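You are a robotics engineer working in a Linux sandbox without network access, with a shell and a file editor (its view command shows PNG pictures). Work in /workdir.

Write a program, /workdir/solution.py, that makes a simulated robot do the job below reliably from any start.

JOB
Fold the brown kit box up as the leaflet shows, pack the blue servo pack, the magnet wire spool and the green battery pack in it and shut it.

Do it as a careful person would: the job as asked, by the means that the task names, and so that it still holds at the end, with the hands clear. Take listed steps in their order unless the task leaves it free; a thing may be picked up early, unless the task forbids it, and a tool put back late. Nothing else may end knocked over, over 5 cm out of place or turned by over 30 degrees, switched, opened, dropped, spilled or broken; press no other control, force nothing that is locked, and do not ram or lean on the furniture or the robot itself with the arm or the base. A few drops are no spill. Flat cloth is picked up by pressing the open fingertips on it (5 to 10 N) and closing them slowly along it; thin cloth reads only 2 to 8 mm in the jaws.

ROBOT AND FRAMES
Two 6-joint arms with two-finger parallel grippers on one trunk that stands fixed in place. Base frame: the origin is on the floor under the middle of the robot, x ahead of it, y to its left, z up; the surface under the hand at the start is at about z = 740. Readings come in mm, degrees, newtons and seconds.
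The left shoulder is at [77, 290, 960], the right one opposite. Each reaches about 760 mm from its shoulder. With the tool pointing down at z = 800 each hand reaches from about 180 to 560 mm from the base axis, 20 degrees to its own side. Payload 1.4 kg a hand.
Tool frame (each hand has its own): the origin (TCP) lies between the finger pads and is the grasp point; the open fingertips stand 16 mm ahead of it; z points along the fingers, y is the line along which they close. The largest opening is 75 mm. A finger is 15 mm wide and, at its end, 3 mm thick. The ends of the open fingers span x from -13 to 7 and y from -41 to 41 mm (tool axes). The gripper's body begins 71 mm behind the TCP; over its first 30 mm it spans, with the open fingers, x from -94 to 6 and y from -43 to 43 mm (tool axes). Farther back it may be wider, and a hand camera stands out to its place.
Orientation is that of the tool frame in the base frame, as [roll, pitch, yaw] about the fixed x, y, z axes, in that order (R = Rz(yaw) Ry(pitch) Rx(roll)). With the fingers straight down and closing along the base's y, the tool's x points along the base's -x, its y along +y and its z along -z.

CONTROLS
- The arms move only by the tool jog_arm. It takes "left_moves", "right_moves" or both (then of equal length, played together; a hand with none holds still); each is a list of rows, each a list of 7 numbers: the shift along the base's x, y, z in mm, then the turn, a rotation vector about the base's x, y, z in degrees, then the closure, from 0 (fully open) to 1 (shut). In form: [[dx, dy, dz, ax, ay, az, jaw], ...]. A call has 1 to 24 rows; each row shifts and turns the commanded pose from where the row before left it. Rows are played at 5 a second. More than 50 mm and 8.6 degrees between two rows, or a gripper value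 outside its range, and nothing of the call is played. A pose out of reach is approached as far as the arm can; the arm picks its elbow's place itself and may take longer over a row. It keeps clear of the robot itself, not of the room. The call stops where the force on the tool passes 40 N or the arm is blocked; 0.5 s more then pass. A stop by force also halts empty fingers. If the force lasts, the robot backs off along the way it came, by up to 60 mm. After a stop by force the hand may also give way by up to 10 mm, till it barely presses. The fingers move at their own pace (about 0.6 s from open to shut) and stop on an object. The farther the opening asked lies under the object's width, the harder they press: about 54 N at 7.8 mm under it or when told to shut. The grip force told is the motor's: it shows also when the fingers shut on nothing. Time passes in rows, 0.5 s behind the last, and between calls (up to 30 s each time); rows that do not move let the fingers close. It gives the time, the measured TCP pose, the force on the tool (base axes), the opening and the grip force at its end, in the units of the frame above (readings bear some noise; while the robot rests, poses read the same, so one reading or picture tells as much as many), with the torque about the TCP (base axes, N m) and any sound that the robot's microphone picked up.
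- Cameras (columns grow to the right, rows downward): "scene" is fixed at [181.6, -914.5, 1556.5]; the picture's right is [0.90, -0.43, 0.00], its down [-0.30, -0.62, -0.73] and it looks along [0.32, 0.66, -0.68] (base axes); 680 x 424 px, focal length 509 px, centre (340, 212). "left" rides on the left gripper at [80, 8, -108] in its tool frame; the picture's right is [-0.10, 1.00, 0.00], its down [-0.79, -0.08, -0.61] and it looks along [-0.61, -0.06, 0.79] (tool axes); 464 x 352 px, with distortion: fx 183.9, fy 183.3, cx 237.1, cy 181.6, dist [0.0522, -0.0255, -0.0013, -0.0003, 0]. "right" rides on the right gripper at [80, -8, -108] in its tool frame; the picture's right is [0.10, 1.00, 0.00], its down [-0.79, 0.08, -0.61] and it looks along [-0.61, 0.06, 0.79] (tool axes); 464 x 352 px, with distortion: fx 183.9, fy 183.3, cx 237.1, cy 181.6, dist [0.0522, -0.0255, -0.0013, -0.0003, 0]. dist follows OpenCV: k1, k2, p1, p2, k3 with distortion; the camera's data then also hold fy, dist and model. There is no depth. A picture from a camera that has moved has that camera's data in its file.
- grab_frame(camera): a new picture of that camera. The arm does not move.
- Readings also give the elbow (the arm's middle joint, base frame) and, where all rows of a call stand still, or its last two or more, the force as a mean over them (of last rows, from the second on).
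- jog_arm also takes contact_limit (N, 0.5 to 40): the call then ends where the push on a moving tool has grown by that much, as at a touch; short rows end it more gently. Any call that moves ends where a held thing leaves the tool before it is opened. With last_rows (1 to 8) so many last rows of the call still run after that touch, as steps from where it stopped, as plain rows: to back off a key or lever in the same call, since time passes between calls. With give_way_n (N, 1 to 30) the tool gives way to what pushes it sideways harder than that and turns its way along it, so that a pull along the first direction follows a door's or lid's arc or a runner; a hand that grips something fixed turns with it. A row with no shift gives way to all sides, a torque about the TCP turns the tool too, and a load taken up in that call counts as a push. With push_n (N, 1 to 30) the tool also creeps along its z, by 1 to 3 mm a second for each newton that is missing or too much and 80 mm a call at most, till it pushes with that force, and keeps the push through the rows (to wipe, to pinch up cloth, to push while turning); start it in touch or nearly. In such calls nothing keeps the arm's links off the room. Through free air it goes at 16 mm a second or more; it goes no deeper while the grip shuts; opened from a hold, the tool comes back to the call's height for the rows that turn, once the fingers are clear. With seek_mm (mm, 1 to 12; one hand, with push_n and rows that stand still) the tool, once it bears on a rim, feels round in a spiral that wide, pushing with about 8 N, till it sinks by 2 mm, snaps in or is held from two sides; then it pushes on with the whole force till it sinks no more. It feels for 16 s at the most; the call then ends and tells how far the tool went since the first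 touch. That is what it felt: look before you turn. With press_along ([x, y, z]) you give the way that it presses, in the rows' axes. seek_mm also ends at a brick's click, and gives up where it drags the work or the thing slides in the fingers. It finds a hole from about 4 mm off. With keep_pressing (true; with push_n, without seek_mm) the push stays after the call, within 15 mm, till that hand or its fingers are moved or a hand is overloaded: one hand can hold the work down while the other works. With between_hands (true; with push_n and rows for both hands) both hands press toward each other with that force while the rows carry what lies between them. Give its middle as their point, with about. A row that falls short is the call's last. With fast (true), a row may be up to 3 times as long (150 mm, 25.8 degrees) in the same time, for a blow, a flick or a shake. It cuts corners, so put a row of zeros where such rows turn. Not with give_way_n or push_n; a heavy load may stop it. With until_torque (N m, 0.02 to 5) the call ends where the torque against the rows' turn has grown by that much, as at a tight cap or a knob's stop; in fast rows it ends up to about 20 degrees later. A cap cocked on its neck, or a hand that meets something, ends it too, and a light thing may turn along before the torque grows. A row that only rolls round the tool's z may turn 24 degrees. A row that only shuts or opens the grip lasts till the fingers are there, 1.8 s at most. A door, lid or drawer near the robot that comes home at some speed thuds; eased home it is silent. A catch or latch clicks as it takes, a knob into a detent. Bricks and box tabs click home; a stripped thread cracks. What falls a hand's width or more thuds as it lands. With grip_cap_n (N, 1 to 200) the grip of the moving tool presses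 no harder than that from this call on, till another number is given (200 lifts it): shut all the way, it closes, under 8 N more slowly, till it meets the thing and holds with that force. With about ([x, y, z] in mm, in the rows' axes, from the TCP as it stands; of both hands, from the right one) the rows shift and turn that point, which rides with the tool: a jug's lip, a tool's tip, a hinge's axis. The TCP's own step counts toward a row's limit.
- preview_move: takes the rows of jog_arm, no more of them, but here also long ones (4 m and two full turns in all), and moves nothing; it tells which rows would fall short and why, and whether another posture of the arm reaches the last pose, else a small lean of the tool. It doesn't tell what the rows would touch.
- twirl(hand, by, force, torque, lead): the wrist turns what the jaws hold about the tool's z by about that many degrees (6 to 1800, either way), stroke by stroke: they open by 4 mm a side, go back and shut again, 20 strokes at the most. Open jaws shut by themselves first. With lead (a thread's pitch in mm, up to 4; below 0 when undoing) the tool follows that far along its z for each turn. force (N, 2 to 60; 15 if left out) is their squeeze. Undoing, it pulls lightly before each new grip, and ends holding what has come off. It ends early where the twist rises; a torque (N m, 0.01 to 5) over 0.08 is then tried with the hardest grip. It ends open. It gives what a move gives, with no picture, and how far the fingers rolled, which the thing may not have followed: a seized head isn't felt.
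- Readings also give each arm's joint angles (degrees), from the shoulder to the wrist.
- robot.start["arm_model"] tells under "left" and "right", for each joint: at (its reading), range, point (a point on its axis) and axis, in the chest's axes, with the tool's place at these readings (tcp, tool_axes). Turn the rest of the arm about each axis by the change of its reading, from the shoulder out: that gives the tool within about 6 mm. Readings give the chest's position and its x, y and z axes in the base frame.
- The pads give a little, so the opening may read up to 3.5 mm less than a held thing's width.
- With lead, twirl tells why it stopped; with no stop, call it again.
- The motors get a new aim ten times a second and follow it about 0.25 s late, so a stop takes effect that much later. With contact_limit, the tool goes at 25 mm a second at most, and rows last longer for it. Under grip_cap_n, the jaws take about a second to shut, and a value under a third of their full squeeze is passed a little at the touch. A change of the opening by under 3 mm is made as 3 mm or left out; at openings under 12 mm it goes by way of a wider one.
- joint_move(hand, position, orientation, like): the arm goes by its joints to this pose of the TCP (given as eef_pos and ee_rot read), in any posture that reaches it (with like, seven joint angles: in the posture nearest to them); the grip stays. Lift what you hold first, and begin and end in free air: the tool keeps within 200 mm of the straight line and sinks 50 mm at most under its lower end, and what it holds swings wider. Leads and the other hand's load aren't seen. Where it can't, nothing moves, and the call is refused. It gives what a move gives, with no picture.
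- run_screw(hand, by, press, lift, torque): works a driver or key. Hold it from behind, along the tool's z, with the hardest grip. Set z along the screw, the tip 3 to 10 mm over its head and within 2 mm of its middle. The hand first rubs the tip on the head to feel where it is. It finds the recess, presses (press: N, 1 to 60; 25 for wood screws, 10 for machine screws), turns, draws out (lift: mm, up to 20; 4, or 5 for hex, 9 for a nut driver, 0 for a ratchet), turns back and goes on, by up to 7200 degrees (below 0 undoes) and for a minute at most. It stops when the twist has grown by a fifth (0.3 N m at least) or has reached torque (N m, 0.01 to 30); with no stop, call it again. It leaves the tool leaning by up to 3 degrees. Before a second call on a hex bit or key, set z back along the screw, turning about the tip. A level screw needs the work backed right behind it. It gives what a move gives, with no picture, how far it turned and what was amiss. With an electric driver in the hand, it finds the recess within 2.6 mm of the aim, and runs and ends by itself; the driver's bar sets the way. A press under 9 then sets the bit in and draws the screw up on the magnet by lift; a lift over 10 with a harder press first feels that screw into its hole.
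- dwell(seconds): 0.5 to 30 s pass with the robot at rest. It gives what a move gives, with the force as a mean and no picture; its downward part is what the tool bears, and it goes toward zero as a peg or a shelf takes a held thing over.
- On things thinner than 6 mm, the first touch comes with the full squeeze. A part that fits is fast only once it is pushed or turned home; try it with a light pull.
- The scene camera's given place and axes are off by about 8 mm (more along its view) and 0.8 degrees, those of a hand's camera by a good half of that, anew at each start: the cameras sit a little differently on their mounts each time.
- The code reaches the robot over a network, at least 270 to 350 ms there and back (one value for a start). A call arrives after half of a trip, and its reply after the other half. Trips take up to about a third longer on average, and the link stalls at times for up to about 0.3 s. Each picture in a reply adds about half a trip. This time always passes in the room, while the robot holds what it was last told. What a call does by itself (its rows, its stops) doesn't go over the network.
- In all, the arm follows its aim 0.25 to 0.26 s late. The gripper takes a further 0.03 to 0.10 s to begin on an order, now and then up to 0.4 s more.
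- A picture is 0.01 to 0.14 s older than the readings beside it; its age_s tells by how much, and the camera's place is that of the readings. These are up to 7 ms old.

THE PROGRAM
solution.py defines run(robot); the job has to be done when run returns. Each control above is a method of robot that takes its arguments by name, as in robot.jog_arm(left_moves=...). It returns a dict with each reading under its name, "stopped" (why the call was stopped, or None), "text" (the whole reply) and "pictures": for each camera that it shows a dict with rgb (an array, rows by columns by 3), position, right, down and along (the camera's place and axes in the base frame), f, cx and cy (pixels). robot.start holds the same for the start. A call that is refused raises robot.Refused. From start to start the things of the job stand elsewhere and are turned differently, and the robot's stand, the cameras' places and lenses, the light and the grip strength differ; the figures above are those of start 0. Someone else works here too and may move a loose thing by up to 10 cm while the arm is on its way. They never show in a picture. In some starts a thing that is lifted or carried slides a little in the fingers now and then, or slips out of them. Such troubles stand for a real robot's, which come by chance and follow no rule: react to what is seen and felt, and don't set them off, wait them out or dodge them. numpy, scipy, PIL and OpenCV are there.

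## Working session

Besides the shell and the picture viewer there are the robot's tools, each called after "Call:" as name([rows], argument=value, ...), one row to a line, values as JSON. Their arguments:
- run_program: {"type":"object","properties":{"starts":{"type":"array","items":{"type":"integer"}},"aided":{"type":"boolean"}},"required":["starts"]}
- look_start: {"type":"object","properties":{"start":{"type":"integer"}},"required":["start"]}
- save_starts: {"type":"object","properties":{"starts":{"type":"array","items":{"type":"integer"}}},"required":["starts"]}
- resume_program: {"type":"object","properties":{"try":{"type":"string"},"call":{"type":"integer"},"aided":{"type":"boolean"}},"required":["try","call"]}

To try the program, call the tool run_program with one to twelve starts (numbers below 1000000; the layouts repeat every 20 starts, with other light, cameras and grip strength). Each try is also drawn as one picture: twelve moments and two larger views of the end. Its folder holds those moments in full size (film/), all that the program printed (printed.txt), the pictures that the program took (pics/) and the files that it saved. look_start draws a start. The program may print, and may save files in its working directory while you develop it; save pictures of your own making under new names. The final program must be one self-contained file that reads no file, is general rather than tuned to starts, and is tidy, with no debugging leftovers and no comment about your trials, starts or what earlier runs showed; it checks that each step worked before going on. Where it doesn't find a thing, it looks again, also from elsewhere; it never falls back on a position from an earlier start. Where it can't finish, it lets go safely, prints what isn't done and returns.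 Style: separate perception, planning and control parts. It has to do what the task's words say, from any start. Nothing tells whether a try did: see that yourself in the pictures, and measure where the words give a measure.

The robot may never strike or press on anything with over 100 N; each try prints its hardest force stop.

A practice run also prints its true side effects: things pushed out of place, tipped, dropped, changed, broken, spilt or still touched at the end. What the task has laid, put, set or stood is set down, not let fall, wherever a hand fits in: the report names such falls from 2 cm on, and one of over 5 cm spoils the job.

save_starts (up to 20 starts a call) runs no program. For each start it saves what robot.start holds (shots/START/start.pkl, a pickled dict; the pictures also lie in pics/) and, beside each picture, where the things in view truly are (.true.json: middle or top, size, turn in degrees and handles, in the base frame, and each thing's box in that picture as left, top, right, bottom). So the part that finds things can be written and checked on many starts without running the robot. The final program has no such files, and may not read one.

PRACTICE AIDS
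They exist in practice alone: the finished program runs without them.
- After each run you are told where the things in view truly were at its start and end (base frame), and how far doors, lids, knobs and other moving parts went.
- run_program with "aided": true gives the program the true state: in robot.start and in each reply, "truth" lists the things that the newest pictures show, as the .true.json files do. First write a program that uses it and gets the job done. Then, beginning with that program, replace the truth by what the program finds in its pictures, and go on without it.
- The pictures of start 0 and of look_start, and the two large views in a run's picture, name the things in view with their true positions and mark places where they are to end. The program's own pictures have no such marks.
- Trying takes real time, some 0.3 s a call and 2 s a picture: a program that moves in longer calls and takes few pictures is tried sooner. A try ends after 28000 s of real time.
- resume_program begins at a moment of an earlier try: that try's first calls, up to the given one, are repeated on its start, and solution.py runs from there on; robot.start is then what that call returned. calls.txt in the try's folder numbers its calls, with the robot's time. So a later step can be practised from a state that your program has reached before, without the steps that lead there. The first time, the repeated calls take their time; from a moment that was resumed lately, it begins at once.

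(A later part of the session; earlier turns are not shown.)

View /workdir/view/a.png

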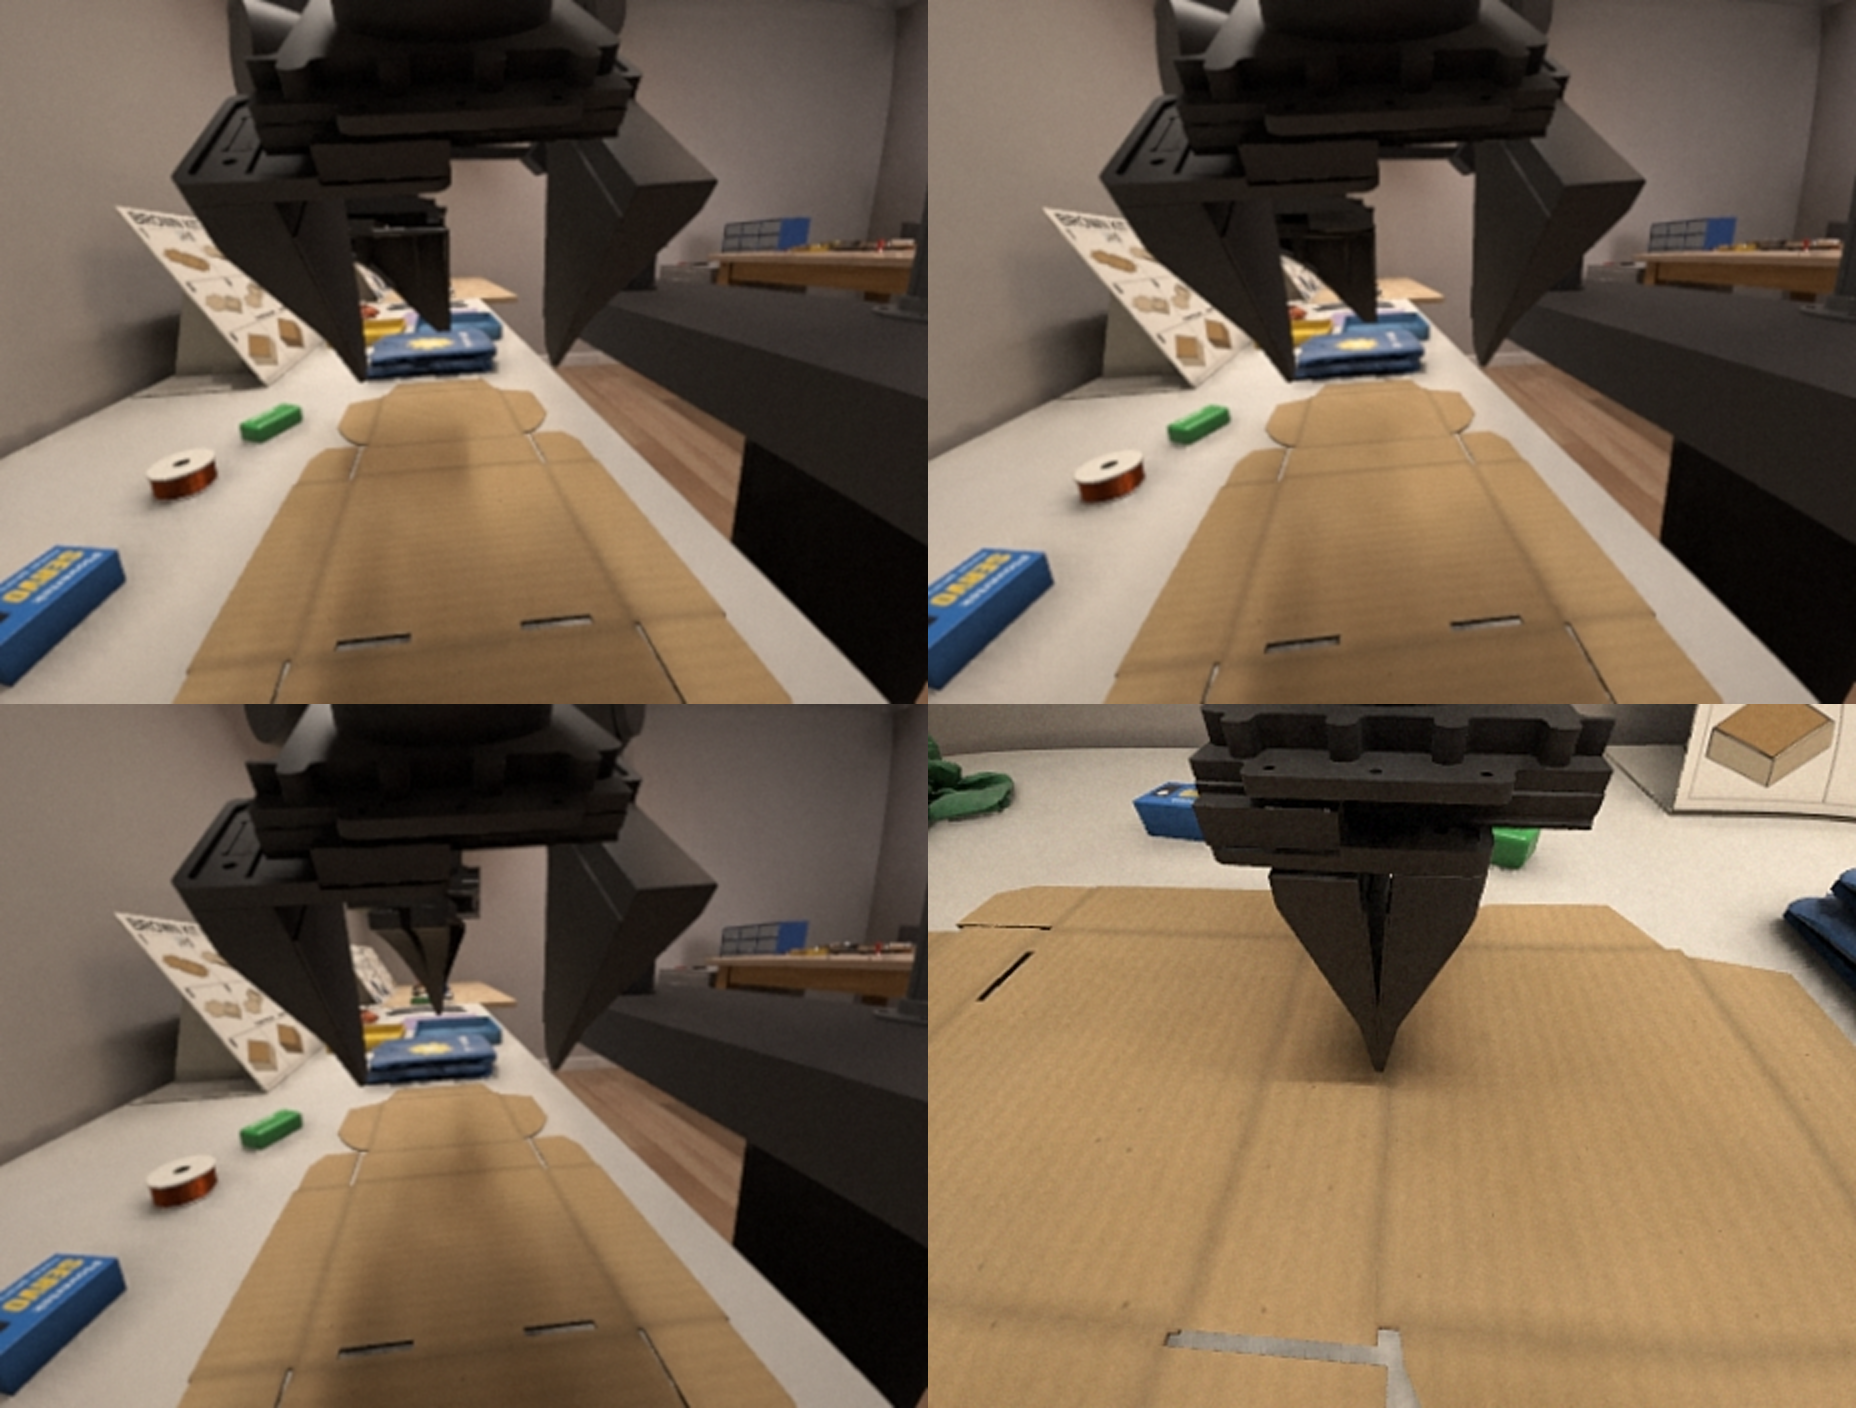

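View /workdir/view/b.png

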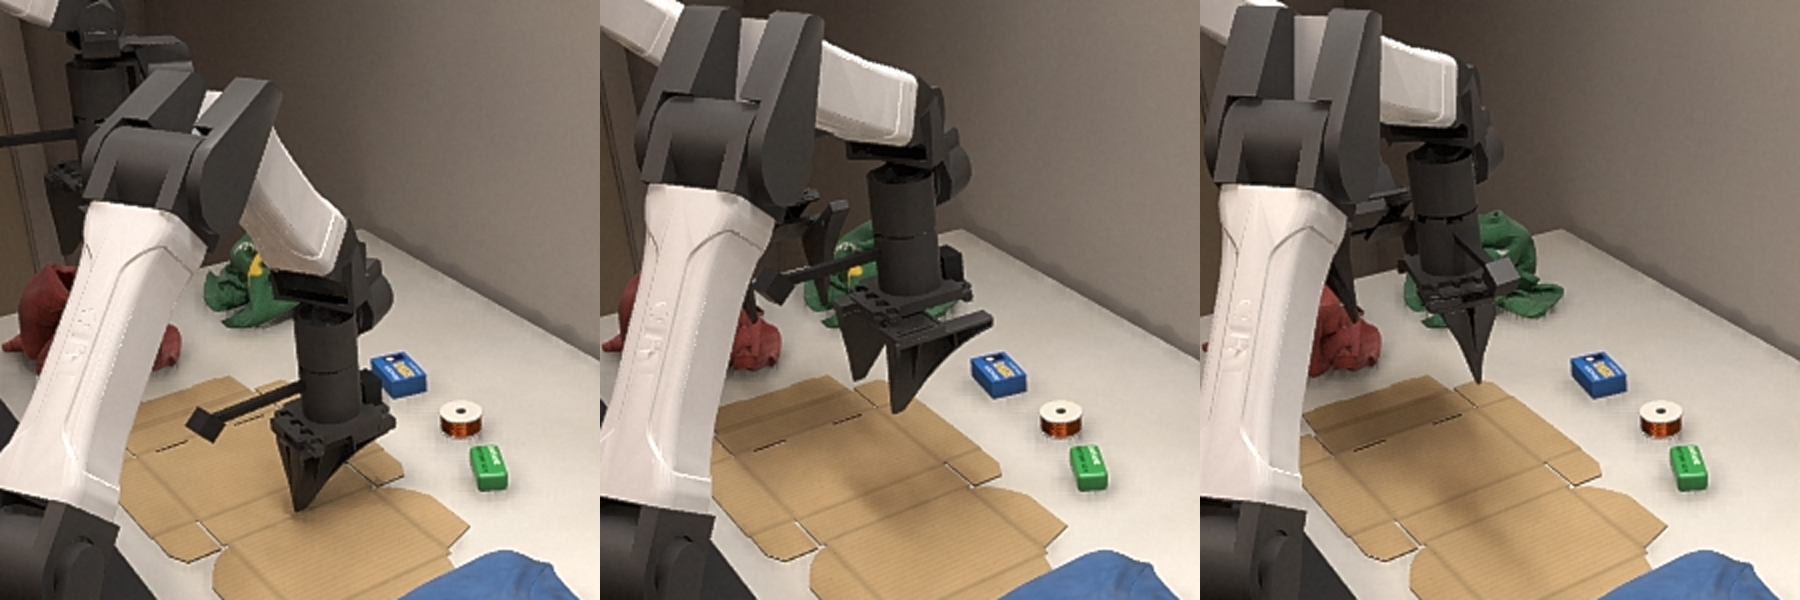

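```bash
cd /workdir && cat > dev/kin0.py <<'E'
import numpy as np, pickle
from scipy.spatial.transform import Rotation as Ro
np.set_printoptions(precision=2,suppress=True,linewidth=200)
L=pickle.load(open('/workdir/runs/003_start15/log.pkl','rb'))
st=L[0][2]
J=[0,1,3,4,5,6]
def mk(h):
    m=st['arm_model'][h]
    at=np.array(m['at'])[J]; P=np.array(m['point'])[J]+st['chest position']; A=np.array(m['axis'])[J]; A/=np.linalg.norm(A,axis=1)[:,None]
    p0=np.array(m['tcp'])+st['chest position']; R0=Ro.from_matrix(np.array(m['tool_axes']).T).as_matrix()
    def fk(q):
        R=np.eye(3); t=np.zeros(3)
        for i in range(6):
            Ri=Ro.from_rotvec(A[i]*(q[i]-at[i]),degrees=True).as_matrix()
            t=t+R@(P[i]-Ri@P[i]); R=R@Ri
        return R@p0+t,R@R0
    return fk,at,P,A
from scipy.optimize import least_squares
for h in ['right','left']:
    fk,at,P,A=mk(h)
    p,R=fk(np.zeros(6)); print(h,p,R)
    for k,(n,a,r) in enumerate(L):
        if n!='jog' or a['h']!=h: continue
        q=np.array(r[h+'_joint angles'])[J]; p,R=fk(q)
        Rm=Ro.from_euler('xyz',r[h+'_ee_rot'],degrees=True)
        def ik(pp,RR):
            f=lambda x:np.r_[fk(x)[0]-pp,200*Ro.from_matrix(fk(x)[1]@RR.T).as_rotvec()]
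            return least_squares(f,q).x
        qc=ik(a['p'],a['R']); qm=ik(np.array(r[h+'_eef_pos']),Rm.as_matrix())
        print(k,q,'fkerr',p-r[h+'_eef_pos'],'cmd-meas',qc-qm, np.array(r[h+'_contact_force']))
E
python3 dev/kin0.py
```

```text
right [  63.93 -133.88 1542.91] [[ 1. -0.  0.]
 [-0. -0.  1.]
 [-0. -1. -0.]]
2 [33.8 38.3 83.3 59.2 89.3 33.3] fkerr [0.04 0.14 0.09] cmd-meas [ 0.35  0.87 -1.56 -0.17  0.69  0.76] [-4.1 -2.7 -0.4]
3 [33.7 38.8 81.5 59.2 89.3 33.4] fkerr [-0.32  0.14  0.18] cmd-meas [ 0.1   1.24 -1.25  0.45  0.67  0.3 ] [-4.2 -2.7  0.1]
4 [33.5 39.7 79.9 59.4 89.3 33.4] fkerr [-0.34 -0.15  0.12] cmd-meas [-0.08  1.38 -1.41  1.1   0.73  0.02] [-5.  -2.4 -0.5]
5 [33.4 40.6 78.2 60.1 89.3 33.4] fkerr [-0.14 -0.01  0.28] cmd-meas [-0.34  1.4  -1.34  1.02  0.73 -0.34] [-5.7 -2.7 -0.7]
6 [32.9 41.5 76.9 60.7 89.3 33. ] fkerr [-0.53 -0.25 -0.33] cmd-meas [-0.22  1.57 -1.72  1.17  0.65 -0.32] [-6.  -3.4  0.4]
7 [32.9 41.5 76.8 60.7 89.3 33. ] fkerr [0.12 0.24 0.34] cmd-meas [-0.12  1.33 -1.39  1.    0.71 -0.22] [-5.5 -3.4  0. ]
8 [32.9 41.5 76.8 60.7 89.3 33. ] fkerr [0.12 0.14 0.24] cmd-meas [-0.06  1.13 -1.01  0.82  0.7  -0.16] [-3.3 -2.1  0.1]
9 [32.9 41.5 76.8 60.7 89.3 33. ] fkerr [0.02 0.14 0.24] cmd-meas [ 0.02  0.91 -0.63  0.66  0.7  -0.09] [-1.9 -0.9  0.6]
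10 [32.9 41.5 76.9 60.7 89.3 33. ] fkerr [-0.33 -0.35 -0.13] cmd-meas [ 0.06  0.7  -0.28  0.51  0.7  -0.04] [-0.9 -0.3  1. ]
11 [33.1 41.5 76.8 60.7 89.3 33. ] fkerr [-0.03  0.38  0.24] cmd-meas [ 0.14  1.   -0.79  0.73  0.7   0.14] [-2.2 -1.2 -0.9]
12 [33.2 41.5 76.8 60.7 89.3 33. ] fkerr [-0.25  0.15  0.24] cmd-meas [ 0.25  1.18 -1.12  0.87  0.7   0.35] [-3.1 -2.7  0.6]
13 [33.2 41.6 76.5 60.9 89.3 33.1] fkerr [0.12 0.03 0.19] cmd-meas [ 0.41  1.39 -1.33  0.88  0.7   0.61] [-5.4 -4.2 -0.5]
14 [33.2 41.6 76.5 61.  89.3 33.1] fkerr [-0.33 -0.2   0.25] cmd-meas [ 0.2   1.11 -0.84  0.67  0.7   0.4 ] [-3.5 -2.2 -0.2]
15 [33.1 41.6 76.5 60.9 89.3 33. ] fkerr [-0.06 -0.01  0.19] cmd-meas [ 0.07  0.92 -0.5   0.6   0.65  0.17] [-1.6 -0.1  1.2]
16 [33.  41.6 76.5 60.9 89.3 33. ] fkerr [-0.33 -0.18  0.19] cmd-meas [-0.04  0.59  0.08  0.36  0.65 -0.05] [-0.1  0.5  1. ]
17 [33.  41.6 76.5 60.9 89.3 33. ] fkerr [-0.33 -0.28  0.29] cmd-meas [-0.06  0.7   0.33 -0.01  0.65 -0.06] [-0.8 -0.9  1.1]
18 [33.  41.6 76.6 60.8 89.3 33. ] fkerr [-0.32 -0.14  0.16] cmd-meas [-0.04  0.85  0.46 -0.3   0.65 -0.04] [1.6 1.1 1.3]
19 [33.  41.6 76.6 60.8 89.3 33. ] fkerr [-0.42  0.06  0.46] cmd-meas [-0.01  0.98  0.65 -0.61  0.65 -0.01] [-0.9  0.   1.8]
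20 [33.  41.6 76.6 60.7 89.3 33. ] fkerr [0.03 0.29 0.4 ] cmd-meas [-0.02  0.86  0.38 -0.22  0.65 -0.02] [1.1 0.6 0.6]
21 [33.  41.6 76.6 60.8 89.3 33. ] fkerr [-0.12 -0.04  0.56] cmd-meas [-0.02  0.66  0.21  0.06  0.7  -0.03] [-1.4 -0.4  0.5]
22 [33.  41.6 76.6 60.8 89.3 33. ] fkerr [-0.02 -0.04  0.46] cmd-meas [-0.03  0.56 -0.06  0.43  0.7  -0.03] [-1.4 -0.6 -0.2]
23 [33.  41.7 76.6 60.8 89.3 33. ] fkerr [-0.18 -0.04 -0.11] cmd-meas [-0.05  0.52 -0.    0.37  0.62 -0.05] [-1.5 -0.9 -0.2]
24 [33.8 44.5 87.4 48.4 89.3 33.4] fkerr [-0.22  0.05  0.3 ] cmd-meas [ 0.35  1.04  0.39 -1.71  0.66  0.75] [ 0.  -0.3  1.6]
25 [33.8 44.6 87.4 46.7 89.3 33.5] fkerr [-0.15 -0.07  0.22] cmd-meas [ 0.34  1.27  0.58 -0.55  0.7   0.64] [0.7 0.  1.6]
26 [33.8 45.  87.5 46.2 89.3 33.5] fkerr [0.06 0.07 0.39] cmd-meas [ 0.31  1.2   0.61 -0.56  0.61  0.61] [-0.3  0.1  2.1]
27 [33.8 45.3 87.6 45.8 89.3 33.5] fkerr [ 0.07 -0.16  0.47] cmd-meas [ 0.28  1.21  0.69 -0.66  0.61  0.58] [ 0.8 -0.3  1.7]
28 [33.8 45.6 88.  45.2 89.3 33.5] fkerr [-0.14 -0.3   0.16] cmd-meas [ 0.3   1.26  0.51 -0.61  0.67  0.6 ] [ 0.3 -0.1  1.8]
29 [33.9 46.1 88.  44.7 89.3 33.5] fkerr [-0.44  0.23  0.1 ] cmd-meas [ 0.29  1.14  0.6  -0.58  0.67  0.59] [0.7 0.1 1. ]
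30 [33.9 46.4 88.3 44.2 89.3 33.5] fkerr [-0.52 -0.02 -0.11] cmd-meas [ 0.27  1.28  0.35 -0.47  0.67  0.57] [ 0.2 -0.4  1.1]
31 [33.9 46.7 88.4 43.7 89.3 33.5] fkerr [-0.54 -0.27  0.22] cmd-meas [ 0.22  1.26  0.43 -0.44  0.61  0.52] [ 0.1 -0.2  1.3]
32 [33.9 47.1 88.5 43.1 89.3 33.5] fkerr [0.   0.43 0.34] cmd-meas [ 0.26  1.29  0.27 -0.31  0.61  0.56] [ 0.7 -0.6  1.9]
33 [33.9 47.5 88.6 42.7 89.3 33.6] fkerr [-0.18  0.01  0.08] cmd-meas [ 0.22  1.3   0.28 -0.33  0.61  0.52] [ 0.3 -0.9  1. ]
34 [33.9 47.7 88.8 42.3 89.4 33.6] fkerr [-0.09 -0.21  0.17] cmd-meas [ 0.23  1.45  0.18 -0.38  0.61  0.53] [ 0.6 -0.2  2.5]
35 [33.9 47.8 88.8 42.2 89.4 33.6] fkerr [-0.03 -0.27 -0.24] cmd-meas [ 0.21  1.78  0.28 -0.81  0.61  0.61] [-0.2 -0.6  3.7]
36 [33.9 47.8 88.8 42.2 89.4 33.6] fkerr [-0.03 -0.27 -0.14] cmd-meas [ 0.21  2.15  0.34 -1.25  0.61  0.61] [-1.  -1.9  5.6]
37 [33.9 47.8 88.8 42.2 89.4 33.6] fkerr [-0.43 -0.47  0.16] cmd-meas [ 0.22  2.43  0.54 -1.72  0.61  0.52] [-1.5 -1.8  8.1]
38 [33.9 47.8 88.8 42.2 89.4 33.6] fkerr [-0.43 -0.37  0.26] cmd-meas [ 0.23  2.83  0.57 -2.14  0.61  0.53] [-3.  -1.3  8.7]
39 [33.9 47.8 88.8 42.2 89.4 33.6] fkerr [-0.53 -0.27  0.46] cmd-meas [ 0.25  3.2   0.61 -2.56  0.61  0.55] [-1.3 -1.9 10.8]
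40 [33.9 47.9 88.8 42.2 89.4 33.6] fkerr [-0.82 -0.46 -0.09] cmd-meas [ 0.25  3.59  0.65 -2.99  0.61  0.55] [-1.  -2.3 11.4]
43 [34.  48.  88.5 42.4 89.3 33.6] fkerr [-0.35  0.16  0.35] cmd-meas [ 0.53  3.74  0.28 -2.94  0.72  0.83] [-3.6 -4.8 12.1]
44 [34.  48.2 88.1 42.8 89.3 33.6] fkerr [-0.15  0.    0.52] cmd-meas [ 0.8   3.77  0.16 -3.12  0.67  1.19] [-3.4 -5.2 11.9]
45 [34.2 48.6 87.4 43.6 89.7 33.8] fkerr [-0.29 -0.3   0.17] cmd-meas [ 0.91  3.79  0.12 -3.47  0.3   1.31] [-3.4 -4.6 11.7]
46 [34.5 48.9 86.8 44.2 90.3 34.1] fkerr [ 0.01 -0.16  0.08] cmd-meas [ 0.94  3.8   0.1  -3.85 -0.28  1.34] [-3.3 -6.  12.2]
47 [34.7 49.2 86.3 44.8 90.6 34.2] fkerr [-0.6  -0.19 -0.18] cmd-meas [ 1.1   3.92 -0.13 -3.96 -0.61  1.5 ] [-2.4 -6.7 12.4]
48 [34.7 49.1 86.2 44.8 90.7 34.3] fkerr [0.38 0.22 0.44] cmd-meas [ 1.07  3.12 -0.11 -3.24 -0.69  1.46] [-2.8 -6.4 10.1]
49 [34.7 49.1 86.2 44.9 90.8 34.3] fkerr [ 0.   -0.26  0.27] cmd-meas [ 1.03  2.38 -0.2  -2.38 -0.83  1.42] [-1.3 -4.9  8.2]
50 [34.8 49.1 86.2 45.  90.9 34.4] fkerr [-0.6  -0.11  0.09] cmd-meas [ 1.    1.6  -0.25 -1.62 -0.91  1.39] [-0.4 -4.4  6.4]
51 [34.8 49.1 86.2 45.  91.  34.5] fkerr [-0.54 -0.27 -0.25] cmd-meas [ 0.96  0.93 -0.44 -0.73 -1.05  1.25] [ 0. -4.  4.]
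52 [35.1 49.  86.1 45.1 91.  34.8] fkerr [-0.25  0.23  0.38] cmd-meas [ 0.69  0.24 -0.61  0.12 -1.05  0.99] [-1.1 -2.4  1.6]
53 [35.2 49.  86.1 45.3 90.9 35. ] fkerr [ 0.16 -0.32  0.15] cmd-meas [ 0.51 -0.39 -0.9   0.89 -0.93  0.7 ] [-1.  -1.3 -0.6]
54 [34.4 47.1 87.2 46.  90.4 34.6] fkerr [-0.72 -0.04 -0.18] cmd-meas [-0.24 -1.52  0.67  0.65 -0.47 -0.44] [ 4.3  3.4 -1.3]
55 [34.4 47.7 88.6 42.5 90.4 34.4] fkerr [-0.38 -0.38  0.09] cmd-meas [-0.31  2.69  0.74 -2.18 -0.49 -0.3 ] [-0.8 -0.1  1.3]
56 [34.4 47.7 88.5 42.5 90.4 34.4] fkerr [ 0.16 -0.01  0.4 ] cmd-meas [0. 0. 0. 0. 0. 0.] [ 0.2 -0.2  0.8]
57 [34.4 47.1 88.5 44.6 90.4 34.4] fkerr [-0.22  0.07  0.26] cmd-meas [ 0.05 -1.7  -0.91  1.17  0.02  0.04] [ 0.8  0.5 -2.1]
58 [36.  39.3 73.1 66.8 90.4 35.9] fkerr [-0.26  0.25  0.09] cmd-meas [ 0.53 -1.09 -1.58  2.23  0.09  0.62] [ 1.4 -0.2 -1. ]
62 [36.  39.2 73.  68.  90.4 36. ] fkerr [-0.04 -0.07  0.25] cmd-meas [ 0.47 -1.   -1.5   1.06  0.07  0.46] [ 0.5  0.8 -1. ]
65 [ 43.4  40.2  68.9  71.2  90.3 -35.1] fkerr [-0.33 -0.12 -0.18] cmd-meas [ 0.3  -0.64  0.67 -0.29 -0.31 -1.2 ] [3.  1.9 1. ]
left [  63.83  133.56 1543.02] [[ 1. -0. -0.]
 [-0.  0. -1.]
 [ 0.  1.  0.]]
1 [  8.3   5.6 110.6  65.   89.8   8.9] fkerr [-0.21 -0.12  0.32] cmd-meas [-0.28 -1.24  0.87 -0.82  0.19 -0.98] [ 4.4 -1.2  0.3]
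59 [ 16.2  10.4 114.8  42.3  54.2 -66.9] fkerr [ 0.   -0.12 -0.11] cmd-meas [-0.56  0.68 -0.86 -0.03 -2.46 -3.08] [-3.3 -0.2 -0.2]
```

```bash
cd /workdir && cat > dev/kin1.py <<'E'
exec(open('/workdir/dev/kin0.py').read().split("for h in ['right','left']")[0])
for h in ['right','left']:
    fk,at,P,A=mk(h)
    R=np.eye(3); t=np.zeros(3)
    q=np.array([0,0,0,0,90,0.])
    for i in range(6):
        print(h,i,R@P[i]+t,R@A[i])
        Ri=Ro.from_rotvec(A[i]*(q[i]-at[i]),degrees=True).as_matrix()
        t=t+R@(P[i]-Ri@P[i]); R=R@Ri
    print(fk(q))
h='right'; fk,at,P,A=mk(h)
X=[];Y=[]
for k,(n,a,r) in enumerate(L):
    if n!='jog' or a['h']!=h or k>53: continue
    q=np.array(r[h+'_joint angles'])[J]
    Rm=Ro.from_euler('xyz',r[h+'_ee_rot'],degrees=True)
    def ik(pp,RR):
        f=lambda x:np.r_[fk(x)[0]-pp,200*Ro.from_matrix(fk(x)[1]@RR.T).as_rotvec()]
        return least_squares(f,q).x
    qc=ik(a['p'],a['R']); qm=ik(np.array(r[h+'_eef_pos']),Rm.as_matrix())
    p,R=fk(qm); Jm=np.zeros((6,6))
    for i in range(6):
        p2,R2=fk(qm+np.eye(6)[i]*.01); Jm[:,i]=np.r_[(p2-p)/1000,Ro.from_matrix(R2@R.T).as_rotvec()]/np.radians(.01)
    tau=-Jm.T@np.r_[r[h+'_contact_force'],r[h+'_ft_torque']]
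    X.append(np.radians(qc-qm));Y.append(tau)
    if k%4==0: print(k,qc-qm,tau)
X=np.array(X);Y=np.array(Y)
for i in range(6): print(i,np.polyfit(X[:,i],Y[:,i],1),np.corrcoef(X[:,i],Y[:,i])[0,1])
E
python3 dev/kin1.py
```

```text
right 0 [  59.9 -300.1  919.2] [0. 0. 1.]
right 1 [  79.9  -300.09  960.1 ] [0. 1. 0.]
right 2 [  79.9  -300.07 1224.06] [ 0.  1. -0.]
right 3 [  19.93 -300.09 1469.01] [0. 1. 0.]
right 4 [ -19.64 -300.14 1542.99] [ 1. -0. -0.]
right 5 [  19.89 -300.12 1578.32] [0. 0. 1.]
(array([  63.94, -300.08, 1709.24]), array([[ 1.,  0.,  0.],
       [-0.,  1.,  0.],
       [-0., -0.,  1.]]))
left 0 [ 59.9 299.9 919.2] [ 0.  0. -1.]
left 1 [ 79.92 299.92 960.1 ] [0. 1. 0.]
left 2 [  79.88  299.89 1224.06] [ 0.  1. -0.]
left 3 [  19.85  299.81 1469.04] [ 0.  1. -0.]
left 4 [ -19.68  299.87 1543.  ] [-1.  0. -0.]
left 5 [  19.81  299.9  1578.34] [ 0. -0. -1.]
(array([  63.82,  299.87, 1709.32]), array([[ 1.,  0., -0.],
       [-0.,  1.,  0.],
       [ 0., -0.,  1.]]))
4 [-0.08  1.38 -1.41  1.1   0.73  0.02] [-0.44 -0.73 -1.76 -1.26  0.16  0.1 ]
8 [-0.06  1.13 -1.01  0.82  0.7  -0.16] [-0.05 -0.33 -1.12 -0.89  0.05  0.03]
12 [ 0.25  1.18 -1.12  0.87  0.7   0.35] [ 0.12 -0.2  -1.11 -1.   -0.06  0.12]
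16 [-0.04  0.59  0.08  0.36  0.65 -0.05] [-0.16  0.45  0.31  0.05  0.15 -0.05]
20 [-0.02  0.86  0.38 -0.22  0.65 -0.02] [ 0.09  0.32  0.46  0.24  0.06 -0.05]
24 [ 0.35  1.04  0.39 -1.71  0.66  0.75] [ 0.03  0.51  0.18 -0.16  0.03  0.07]
28 [ 0.3   1.26  0.51 -0.61  0.67  0.6 ] [ 0.06  0.65  0.35 -0.07  0.02  0.04]
32 [ 0.26  1.29  0.27 -0.31  0.61  0.56] [ 0.33  0.73  0.41 -0.03 -0.05  0.05]
36 [ 0.21  2.15  0.34 -1.25  0.61  0.61] [ 0.33  1.67  0.24 -0.69 -0.    0.1 ]
40 [ 0.25  3.59  0.65 -2.99  0.61  0.55] [ 0.47  3.79  1.18 -0.94  0.09  0.1 ]
44 [ 0.8   3.77  0.16 -3.12  0.67  1.19] [ 0.73  3.35 -0.   -1.75 -0.04  0.29]
48 [ 1.07  3.12 -0.11 -3.24 -0.69  1.46] [ 1.3   2.64 -0.41 -1.79 -0.36  0.31]
52 [ 0.69  0.24 -0.61  0.12 -1.05  0.99] [ 0.43  0.2  -0.51 -0.55 -0.25  0.16]
0 [67.56 -0.15] 0.9021728330054883
1 [66.23 -0.96] 0.8775669319252106
2 [62.75 -0.08] 0.9283251278967516
3 [10.07 -0.59] 0.3930669632860335
4 [14.74 -0.1 ] 0.8471108311124265
5 [8.98 0.02] 0.7719831691229039
```

```bash
cd /workdir && cat > dev/x1.py <<'E'
import numpy as np, pickle, time, os, sys
from scipy.spatial.transform import Rotation as Ro
np.set_printoptions(precision=1,suppress=True,linewidth=200)
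def Rz(a): return Ro.from_euler('z',a,degrees=True).as_matrix()
def Ry(a): return Ro.from_euler('y',a,degrees=True).as_matrix()
def Rx(a): return Ro.from_euler('x',a,degrees=True).as_matrix()
def rv(R): return Ro.from_matrix(R).as_rotvec(degrees=True)
def vr(w): return Ro.from_rotvec(w,degrees=True).as_matrix()
def eul(r): return Ro.from_euler('xyz',r,degrees=True).as_matrix()
D=eul([180,0,180])
H=('left','right')
TOOL=np.array([44.0,0,166.25])
LO=np.array([-148,-88,2,-86,4,-116.]); HI=np.array([173,118,175,86,176,116.])
class Kin:
    def __init__(s,h):
        s.s=1 if h=='right' else -1; s.o=np.array([60,-300.*s.s,960])
    def fk(s,q):
        Z=Rz(s.s*q[0]); a=Ry(q[1]); b=Ry(q[1]+q[2]); c=Ry(q[1]+q[2]+q[3])
        W=s.o+Z@(np.array([20,0,0])+a@[0,0,264]+b@[-60,0,245]+c@[0,0,74])
        R=Z@c@Rx(s.s*(q[4]-90))@Rz(s.s*q[5])
        return W+R@TOOL,R
    def ik(s,p,R):
        W=p-R@TOOL-s.o; th=np.degrees(np.arctan2(W[1],W[0])); M=Rz(-th)@R
        al=-np.degrees(np.arcsin(np.clip(M[1,2],-1,1))); ph=np.degrees(np.arctan2(M[0,2],M[2,2]))%360
        ga=np.degrees(np.arctan2(M[1,0],M[1,1]))
        r=np.hypot(W[0],W[1])-20-74*np.sin(np.radians(ph)); z=W[2]-74*np.cos(np.radians(ph))
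        l1,l2=264,np.hypot(60,245); c=(r*r+z*z-l1*l1-l2*l2)/(2*l1*l2)
        e=np.arccos(np.clip(c,-1,1))
        q2=np.degrees(np.arctan2(r,z)-np.arctan2(l2*np.sin(e),l1+l2*np.cos(e))); q3=np.degrees(e+np.arctan2(60,245))
        q=np.array([s.s*th,q2,q3,ph-q2-q3,90+s.s*al,s.s*ga])
        return q,(c<0.985 and np.all(q>LO) and np.all(q<HI))
class B:
    def __init__(s,robot):
        s.robot=robot; s.r=robot.start; s.log=[('start',{},robot.start)]
        s.k={h:Kin(h) for h in H}
        s.c={h:s.meas(h) for h in H}; s.goal=dict(s.c); s.qd={h:s.q(h) for h in H}
        s.off={h:np.zeros(6) for h in H}
        s.d={h:np.array([.3,1.2,1.0,.8,.65,.5]) for h in H}
        s.j={h:float(np.clip(round(1-s.r[h+'_gripper_width']/75,1),0,1)) for h in H}
        s.verbose=True; s.n=0
    def meas(s,h): return np.array(s.r[h+'_eef_pos']),eul(s.r[h+'_ee_rot'])
    def q(s,h): return s.k[h].ik(*s.meas(h))[0]
    def save(s): pickle.dump(s.log,open('log.pkl','wb'))
    def pic(s,*cams):
        for c in cams:
            r=s.robot.grab_frame(camera=c); s.n+=1; s.log.append(('pic',dict(cam=c,state=s.r,n=s.n),r))
        return r
    def jm(s,h,p,R):
        r=s.robot.joint_move(hand=h,position=[float(x) for x in p],orientation=[float(x) for x in Ro.from_matrix(R).as_euler('xyz',degrees=True)]); s.n+=1
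        s.r=r; s.c[h]=s.goal[h]=(np.array(p,float),R); s.qd[h]=s.q(h); s.off[h]=s.k[h].ik(*s.c[h])[0]-s.qd[h]
        s.log.append(('jm',dict(c=dict(s.c),goal=dict(s.goal)),r)); s.show(h)
    def send(s,cm,**kw):
        n=len(next(iter(cm.values())))
        for k in range(0,n,24):
            mv={}
            for h,ps in cm.items():
                rows=[]
                for p,R,j in ps[k:k+24]:
                    rows.append([float(x) for x in [*(p-s.c[h][0]),*rv(R@s.c[h][1].T),j]]); s.c[h]=(p,R); s.j[h]=j
                mv[h+'_moves']=rows
            s.r=s.robot.jog_arm(**mv,**kw); s.n+=1
            s.log.append(('jog',dict(c=dict(s.c),goal=dict(s.goal),kw=kw),s.r))
    def path(s,paths,step=25,ang=5.5,hold=0,comp=True,**kw):
        """paths: hand -> list of (p,R,jaw) way points, equal in number"""
        cm={h:[] for h in paths}
        for i in range(len(next(iter(paths.values())))):
            seg={}; n=1
            for h,w in paths.items():
                p,R,j=w[i]; p0,R0=s.goal[h]
                p=p0 if p is None else np.array(p,float); R=R0 if R is None else R
                j=(cm[h][-1][2] if cm[h] else s.j[h]) if j is None else j
                seg[h]=(p0,R0,p-p0,rv(R@R0.T),j); s.goal[h]=(p,R)
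                n=max(n,int(np.ceil(max(np.linalg.norm(p-p0)/step,np.linalg.norm(seg[h][3])/ang))))
            for h,(p0,R0,d,w,j) in seg.items():
                for t in np.arange(1,n+1)/n:
                    q,ok=s.k[h].ik(p0+d*t,vr(w*t)@R0)
                    if not ok: print('UNREACH',h,p0+d*t,q)
                    if comp: s.off[h]=np.clip(s.off[h]+(q-s.qd[h])*4,-s.d[h],s.d[h])
                    s.qd[h]=q
                    cm[h].append((*s.k[h].fk(q+s.off[h]),j))
        for h in cm: cm[h]+=[cm[h][-1]]*hold
        s.send(cm,**kw)
        if s.verbose:
            for h in cm: s.show(h)
    def go(s,h,p=None,R=None,jaw=None,**kw): s.path({h:[(p,R,jaw)]},**kw)
    def rel(s,h,d,**kw): s.go(h,s.goal[h][0]+d,**kw)
    def settle(s,h,n=2,tol=0.12):
        for _ in range(n):
            e=s.qd[h]-s.q(h)
            if np.abs(e/[1,1,1,2,2,4]).max()<tol: break
            lag=s.off[h]+e
            s.off[h]=np.where(np.abs(e)<0.06,s.off[h],np.where(lag*np.sign(e)>0.6*s.d[h],s.off[h]+e,np.sign(e)*s.d[h]*.8))
            s.send({h:[(*s.k[h].fk(s.qd[h]+s.off[h]),s.j[h])]*2})
            if s.verbose: s.show(h,'settle')
    def show(s,h,tag=''):
        r=s.r; p,R=s.meas(h); e=p-s.goal[h][0]; w=rv(R@s.goal[h][1].T)
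        ex=[ (k,v) for k,v in r.items() if not any(k.endswith(x) for x in ['_pos','_rot','_force','_torque','_width',' angles','_elbow','position','axes',' force']) and k not in ('text','truth','pictures','time_s') and v is not None and 'joints allow' not in k]
        print(s.n,h[0],tag,'t',r['time_s'],'goal',s.goal[h][0],'err',e,'rot',w,'qe',s.q(h)-s.qd[h],'F',r[h+'_contact_force'],'w',r[h+'_gripper_width'],ex if ex else '')
    def truth(s):
        return {t['name'][14:]:t for t in s.log[-1][2].get('truth',[]) if t['name'].startswith('brown')}
    def angles(s):
        T=s.truth()
        print('     BOX',T.get('',{}).get('centre'),T.get('',{}).get('yaw'),T.get('',{}).get('tilt'),{k:t['now'] for k,t in T.items() if 'now' in t and abs(t['now'])>0.4})
E
cat > solution.py <<'E'
import sys; sys.path.insert(0,'/workdir/dev')
from x1 import *
def run(robot):
    b=B(robot)
    try:
        b.jm('left',[310,240,920],D)
        b.jm('right',[330,-60,900],D)
        b.pic('left','right')
        Rr=Rx(20)@D
        b.go('right',[370,20,790],Rr,1); b.settle('right')
        b.pic('right')
        b.go('right',[370,20,738]); 
        Rl=Rx(-35)@D
        tip=np.array([0,39,16.])
        def L(y,z,**kw): b.go('left',np.array([367,y,z])-Rl@tip,Rl,**kw); b.angles()
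        L(265,770); b.settle('left'); b.pic('left')
        L(265,740);L(265,734); b.pic('left')
        for y in [255,245,235,225,215]: L(y,734)
        b.pic('left','scene')
        L(210,750);L(205,765); b.pic('left','scene')
        L(190,790); b.pic('left','scene')
        L(160,800); b.pic('left','scene')
        L(130,800); b.pic('left','scene')
        L(260,800); b.pic('left','scene')
        for i in range(3): b.go('left',hold=10); b.angles()
    finally: b.save()
E
```

```text
(no output)
```

Call:
run_program(starts=[15], aided=true)

```text
start 15: the program ran to its end; ended at 47 s after 42 calls; force stops 0; side effects: kit box is still touched; picture: runs/004_start15/film.png
truly, at the start (base frame, mm): brown kit box middle [370.0, 62.0, 741.0], turned -179.0 degrees; blue servo pack middle [599.0, 108.0, 752.0], turned 80.0 degrees; brown kit box inside top [370.0, 60.0, 743.0], turned -179.0 degrees; magnet wire spool middle [598.0, -19.0, 751.0], turned 16.0 degrees; green battery pack middle [564.0, -115.0, 751.0], turned -117.0 degrees; brown kit box right lid wing middle [276.0, -137.0, 741.0], turned to 0.0 degrees (shut 90.0, open 0.0); brown kit box right front ear middle [259.0, 160.0, 741.0], turned to -0.0 degrees (shut 90.0, open 0.0); brown kit box front wall middle [368.0, 161.0, 741.0], turned to -0.0 degrees (shut 90.0, open 0.0); brown kit box lid middle [374.0, -132.0, 741.0], turned to 0.0 degrees (shut 90.0, open 0.0); brown kit box wall top middle [367.0, 189.0, 741.0], turned to -0.0 degrees (shut 90.0, open 0.0); brown kit box right side middle [261.0, 59.0, 741.0], turned to -0.0 degrees (shut 90.0, open 0.0); brown kit box right back ear middle [264.0, -39.0, 741.0], turned to 0.0 degrees (shut 90.0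, open 0.0); brown kit box inner wall middle [367.0, 216.0, 741.0], turned to 0.0 degrees (shut 90.0, open 0.0); brown kit box back wall middle [372.0, -38.0, 741.0], turned to -0.0 degrees (shut 90.0, open 0.0); brown kit box lid flap middle [376.0, -221.0, 741.0], turned to 0.0 degrees (shut 90.0, open 0.0); brown kit box left lid wing middle [472.0, -133.0, 741.0], turned to 0.0 degrees (shut 90.0, open 0.0)
truly, at the end (base frame, mm): brown kit box middle [370.0, 63.0, 741.0], turned -179.0 degrees; blue servo pack middle [599.0, 108.0, 752.0], turned 80.0 degrees; brown kit box inside top [370.0, 61.0, 743.0], turned -179.0 degrees; magnet wire spool middle [598.0, -19.0, 751.0], turned 16.0 degrees; green battery pack middle [564.0, -115.0, 751.0], turned -117.0 degrees; brown kit box back wall middle [373.0, -36.0, 741.0], turned to 0.1 degrees (shut 90.0, open 0.0); brown kit box inner wall middle [367.0, 217.0, 744.0], turned to 1.0 degrees (shut 90.0, open 0.0); brown kit box wall top middle [368.0, 190.0, 742.0], turned to 1.3 degrees (shut 90.0, open 0.0); brown kit box right side middle [262.0, 61.0, 742.0], turned to 0.1 degrees (shut 90.0, open 0.0); brown kit box right back ear middle [264.0, -38.0, 742.0], turned to 0.1 degrees (shut 90.0, open 0.0); brown kit box front wall middle [368.0, 162.0, 742.0], turned to 0.8 degrees (shut 90.0, open 0.0); brown kit box left side middle [479.0, 65.0, 742.0], turned to 0.1 degrees (shut 90.0, open 0.0); brown kit box left back ear middle [481.0, -33.0, 742.0], turned to 0.1 degrees (shut 90.0, open 0.0); brown kit box lid middle [375.0, -130.0, 741.0], turned to -0.0 degrees (shut 90.0, open 0.0); brown kit box left front ear middle [477.0, 166.0, 742.0], turned to -0.0 degrees (shut 90.0, open 0.0); brown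 kit box right front ear middle [260.0, 161.0, 742.0], turned to -0.0 degrees (shut 90.0, open 0.0)
truly, parts that move: brown kit box right lid wing turns from 90 (shut) to 0 (open) degrees: 0 at the start, 0 to 0 on the way, 0 at the end; brown kit box right front ear turns from 90 (shut) to 0 (open) degrees: -0 at the start, -0 to -0 on the way, -0 at the end; brown kit box front wall turns from 90 (shut) to 0 (open) degrees: -0 at the start, -0 to 0.8 on the way, 0.8 at the end; brown kit box lid turns from 90 (shut) to 0 (open) degrees: 0 at the start, 0 to 0 on the way, -0 at the end; brown kit box wall top turns from 90 (shut) to 0 (open) degrees: -0 at the start, -0 to 1.3 on the way, 1.3 at the end; brown kit box right side turns from 90 (shut) to 0 (open) degrees: -0 at the start, -0 to 0.1 on the way, 0.1 at the end; brown kit box right back ear turns from 90 (shut) to 0 (open) degrees: 0 at the start, 0 to 0.1 on the way, 0.1 at the end; brown kit box inner wall turns from 90 (shut) to 0 (open) degrees: 0 at the start, 0 to 1.1 on the way, 1 at the end
.8, 6.5, 7.2] w 75.0 
     BOX [370.0, 62.0, 741.0] -179.0 0 {}
20 l  t 22.6 goal [367.  202.2 769.5] err [ 2.4 11.5  4.7] rot [ 2.6 -0.6  0.6] qe [-0.9 -1.6 -0.1  1.3  2.6 -0.4] F [1.9, 5.6, 4.9] w 75.0 
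     BOX [370.0, 62.0, 741.0] -179.0 0 {}
21 l  t 23.7 goal [367.  192.2 769.5] err [ 2.8 19.7  4.3] rot [ 3.7 -0.4  1.3] qe [-1.9 -1.7 -0.2  2.1  3.7 -0.8] F [3.3, 9.0, 6.3] w 75.0 
     BOX [370.0, 62.0, 741.0] -179.0 0 {}
24 l  t 25.9 goal [367.  187.2 785.5] err [  1.5  23.4 -11.5] rot [ 5.4 -0.4  0.5] qe [-1.7  0.5  0.   0.2  5.4 -1.6] F [1.7, 8.5, -3.1] w 75.0 
     BOX [370.0, 62.0, 741.0] -179.0 0 {}
25 l  t 26.9 goal [367.  182.2 800.5] err [ 0.8  2.2 -2.6] rot [ 2.  -0.9 -0.8] qe [ 0.5 -0.3  0.1 -0.4  2.  -0.4] F [-0.3, 0.2, -0.7] w 75.0 
     BOX [370.0, 62.0, 741.0] -179.0 0 {'wall top': 1.3, 'front wall': 0.8, 'inner wall': 1.1}
28 l  t 29.6 goal [367.  167.2 825.5] err [ 3.9  1.6 -1.1] rot [ 0.8 -0.8 -0.2] qe [ 0.   0.2 -0.5 -0.2  0.9 -0.3] F [0.4, 1.3, -1.8] w 75.0 
     BOX [370.0, 62.0, 741.0] -179.0 0 {'front wall': 0.8, 'wall top': 1.3, 'inner wall': 1.1}
31 l  t 31.8 goal [367.  137.2 835.5] err [ 1.5  0.2 -1.1] rot [ 0.3 -0.4 -0.6] qe [ 0.1  0.3 -0.5  0.2  0.3 -0.6] F [0.2, 0.7, -2.3] w 75.0 
     BOX [370.0, 62.0, 741.0] -179.0 0 {'front wall': 0.8, 'wall top': 1.3, 'inner wall': 1.1}
34 l  t 34.1 goal [367.  107.2 835.5] err [ 0.9 -2.4  1.1] rot [-0.2 -0.4 -0.6] qe [ 0.3  0.1 -0.4  0.1 -0.1 -0.3] F [-3.8, 1.7, 1.4] w 75.0 
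     BOX [370.0, 63.0, 741.0] -179.0 0 {'front wall': 0.8, 'wall top': 1.3, 'inner wall': 1.1}
37 l  t 37.1 goal [367.  237.2 835.5] err [1.1 1.1 0.2] rot [0.2 0.2 1.1] qe [-0.2 -0.2  0.2 -0.4  0.2  1.1] F [-4.5, -1.3, 0.2] w 75.0 
     BOX [370.0, 63.0, 741.0] -179.0 0 {'inner wall': 1.1, 'wall top': 1.3, 'front wall': 0.8}
40 l  t 41.2 goal [367.  237.2 835.5] err [-0.4  2.1  0.7] rot [0.1 0.3 0.4] qe [-0.4 -0.  -0.1  0.4  0.1  0.1] F [-4.2, -0.9, 0.3] w 75.0 
     BOX [370.0, 63.0, 741.0] -179.0 0 {'inner wall': 1.0, 'wall top': 1.3, 'front wall': 0.8}
41 l  t 44.2 goal [367.  237.2 835.5] err [-0.2  2.2  0.7] rot [0.1 0.3 0.4] qe [-0.4 -0.  -0.2  0.4  0.1  0.1] F [-4.1, -1.1, 0.1] w 75.0 
     BOX [370.0, 63.0, 741.0] -179.0 0 {'inner wall': 1.0, 'wall top': 1.3, 'front wall': 0.8}
42 l  t 47.2 goal [367.  237.2 835.5] err [0.1 2.2 0.7] rot [0.1 0.2 0.4] qe [-0.4 -0.  -0.2  0.3  0.1  0.1] F [-3.5, -1.1, 1.5] w 75.0 
     BOX [370.0, 63.0, 741.0] -179.0 0 {'inner wall': 1.0, 'wall top': 1.3, 'front wall': 0.8}
```

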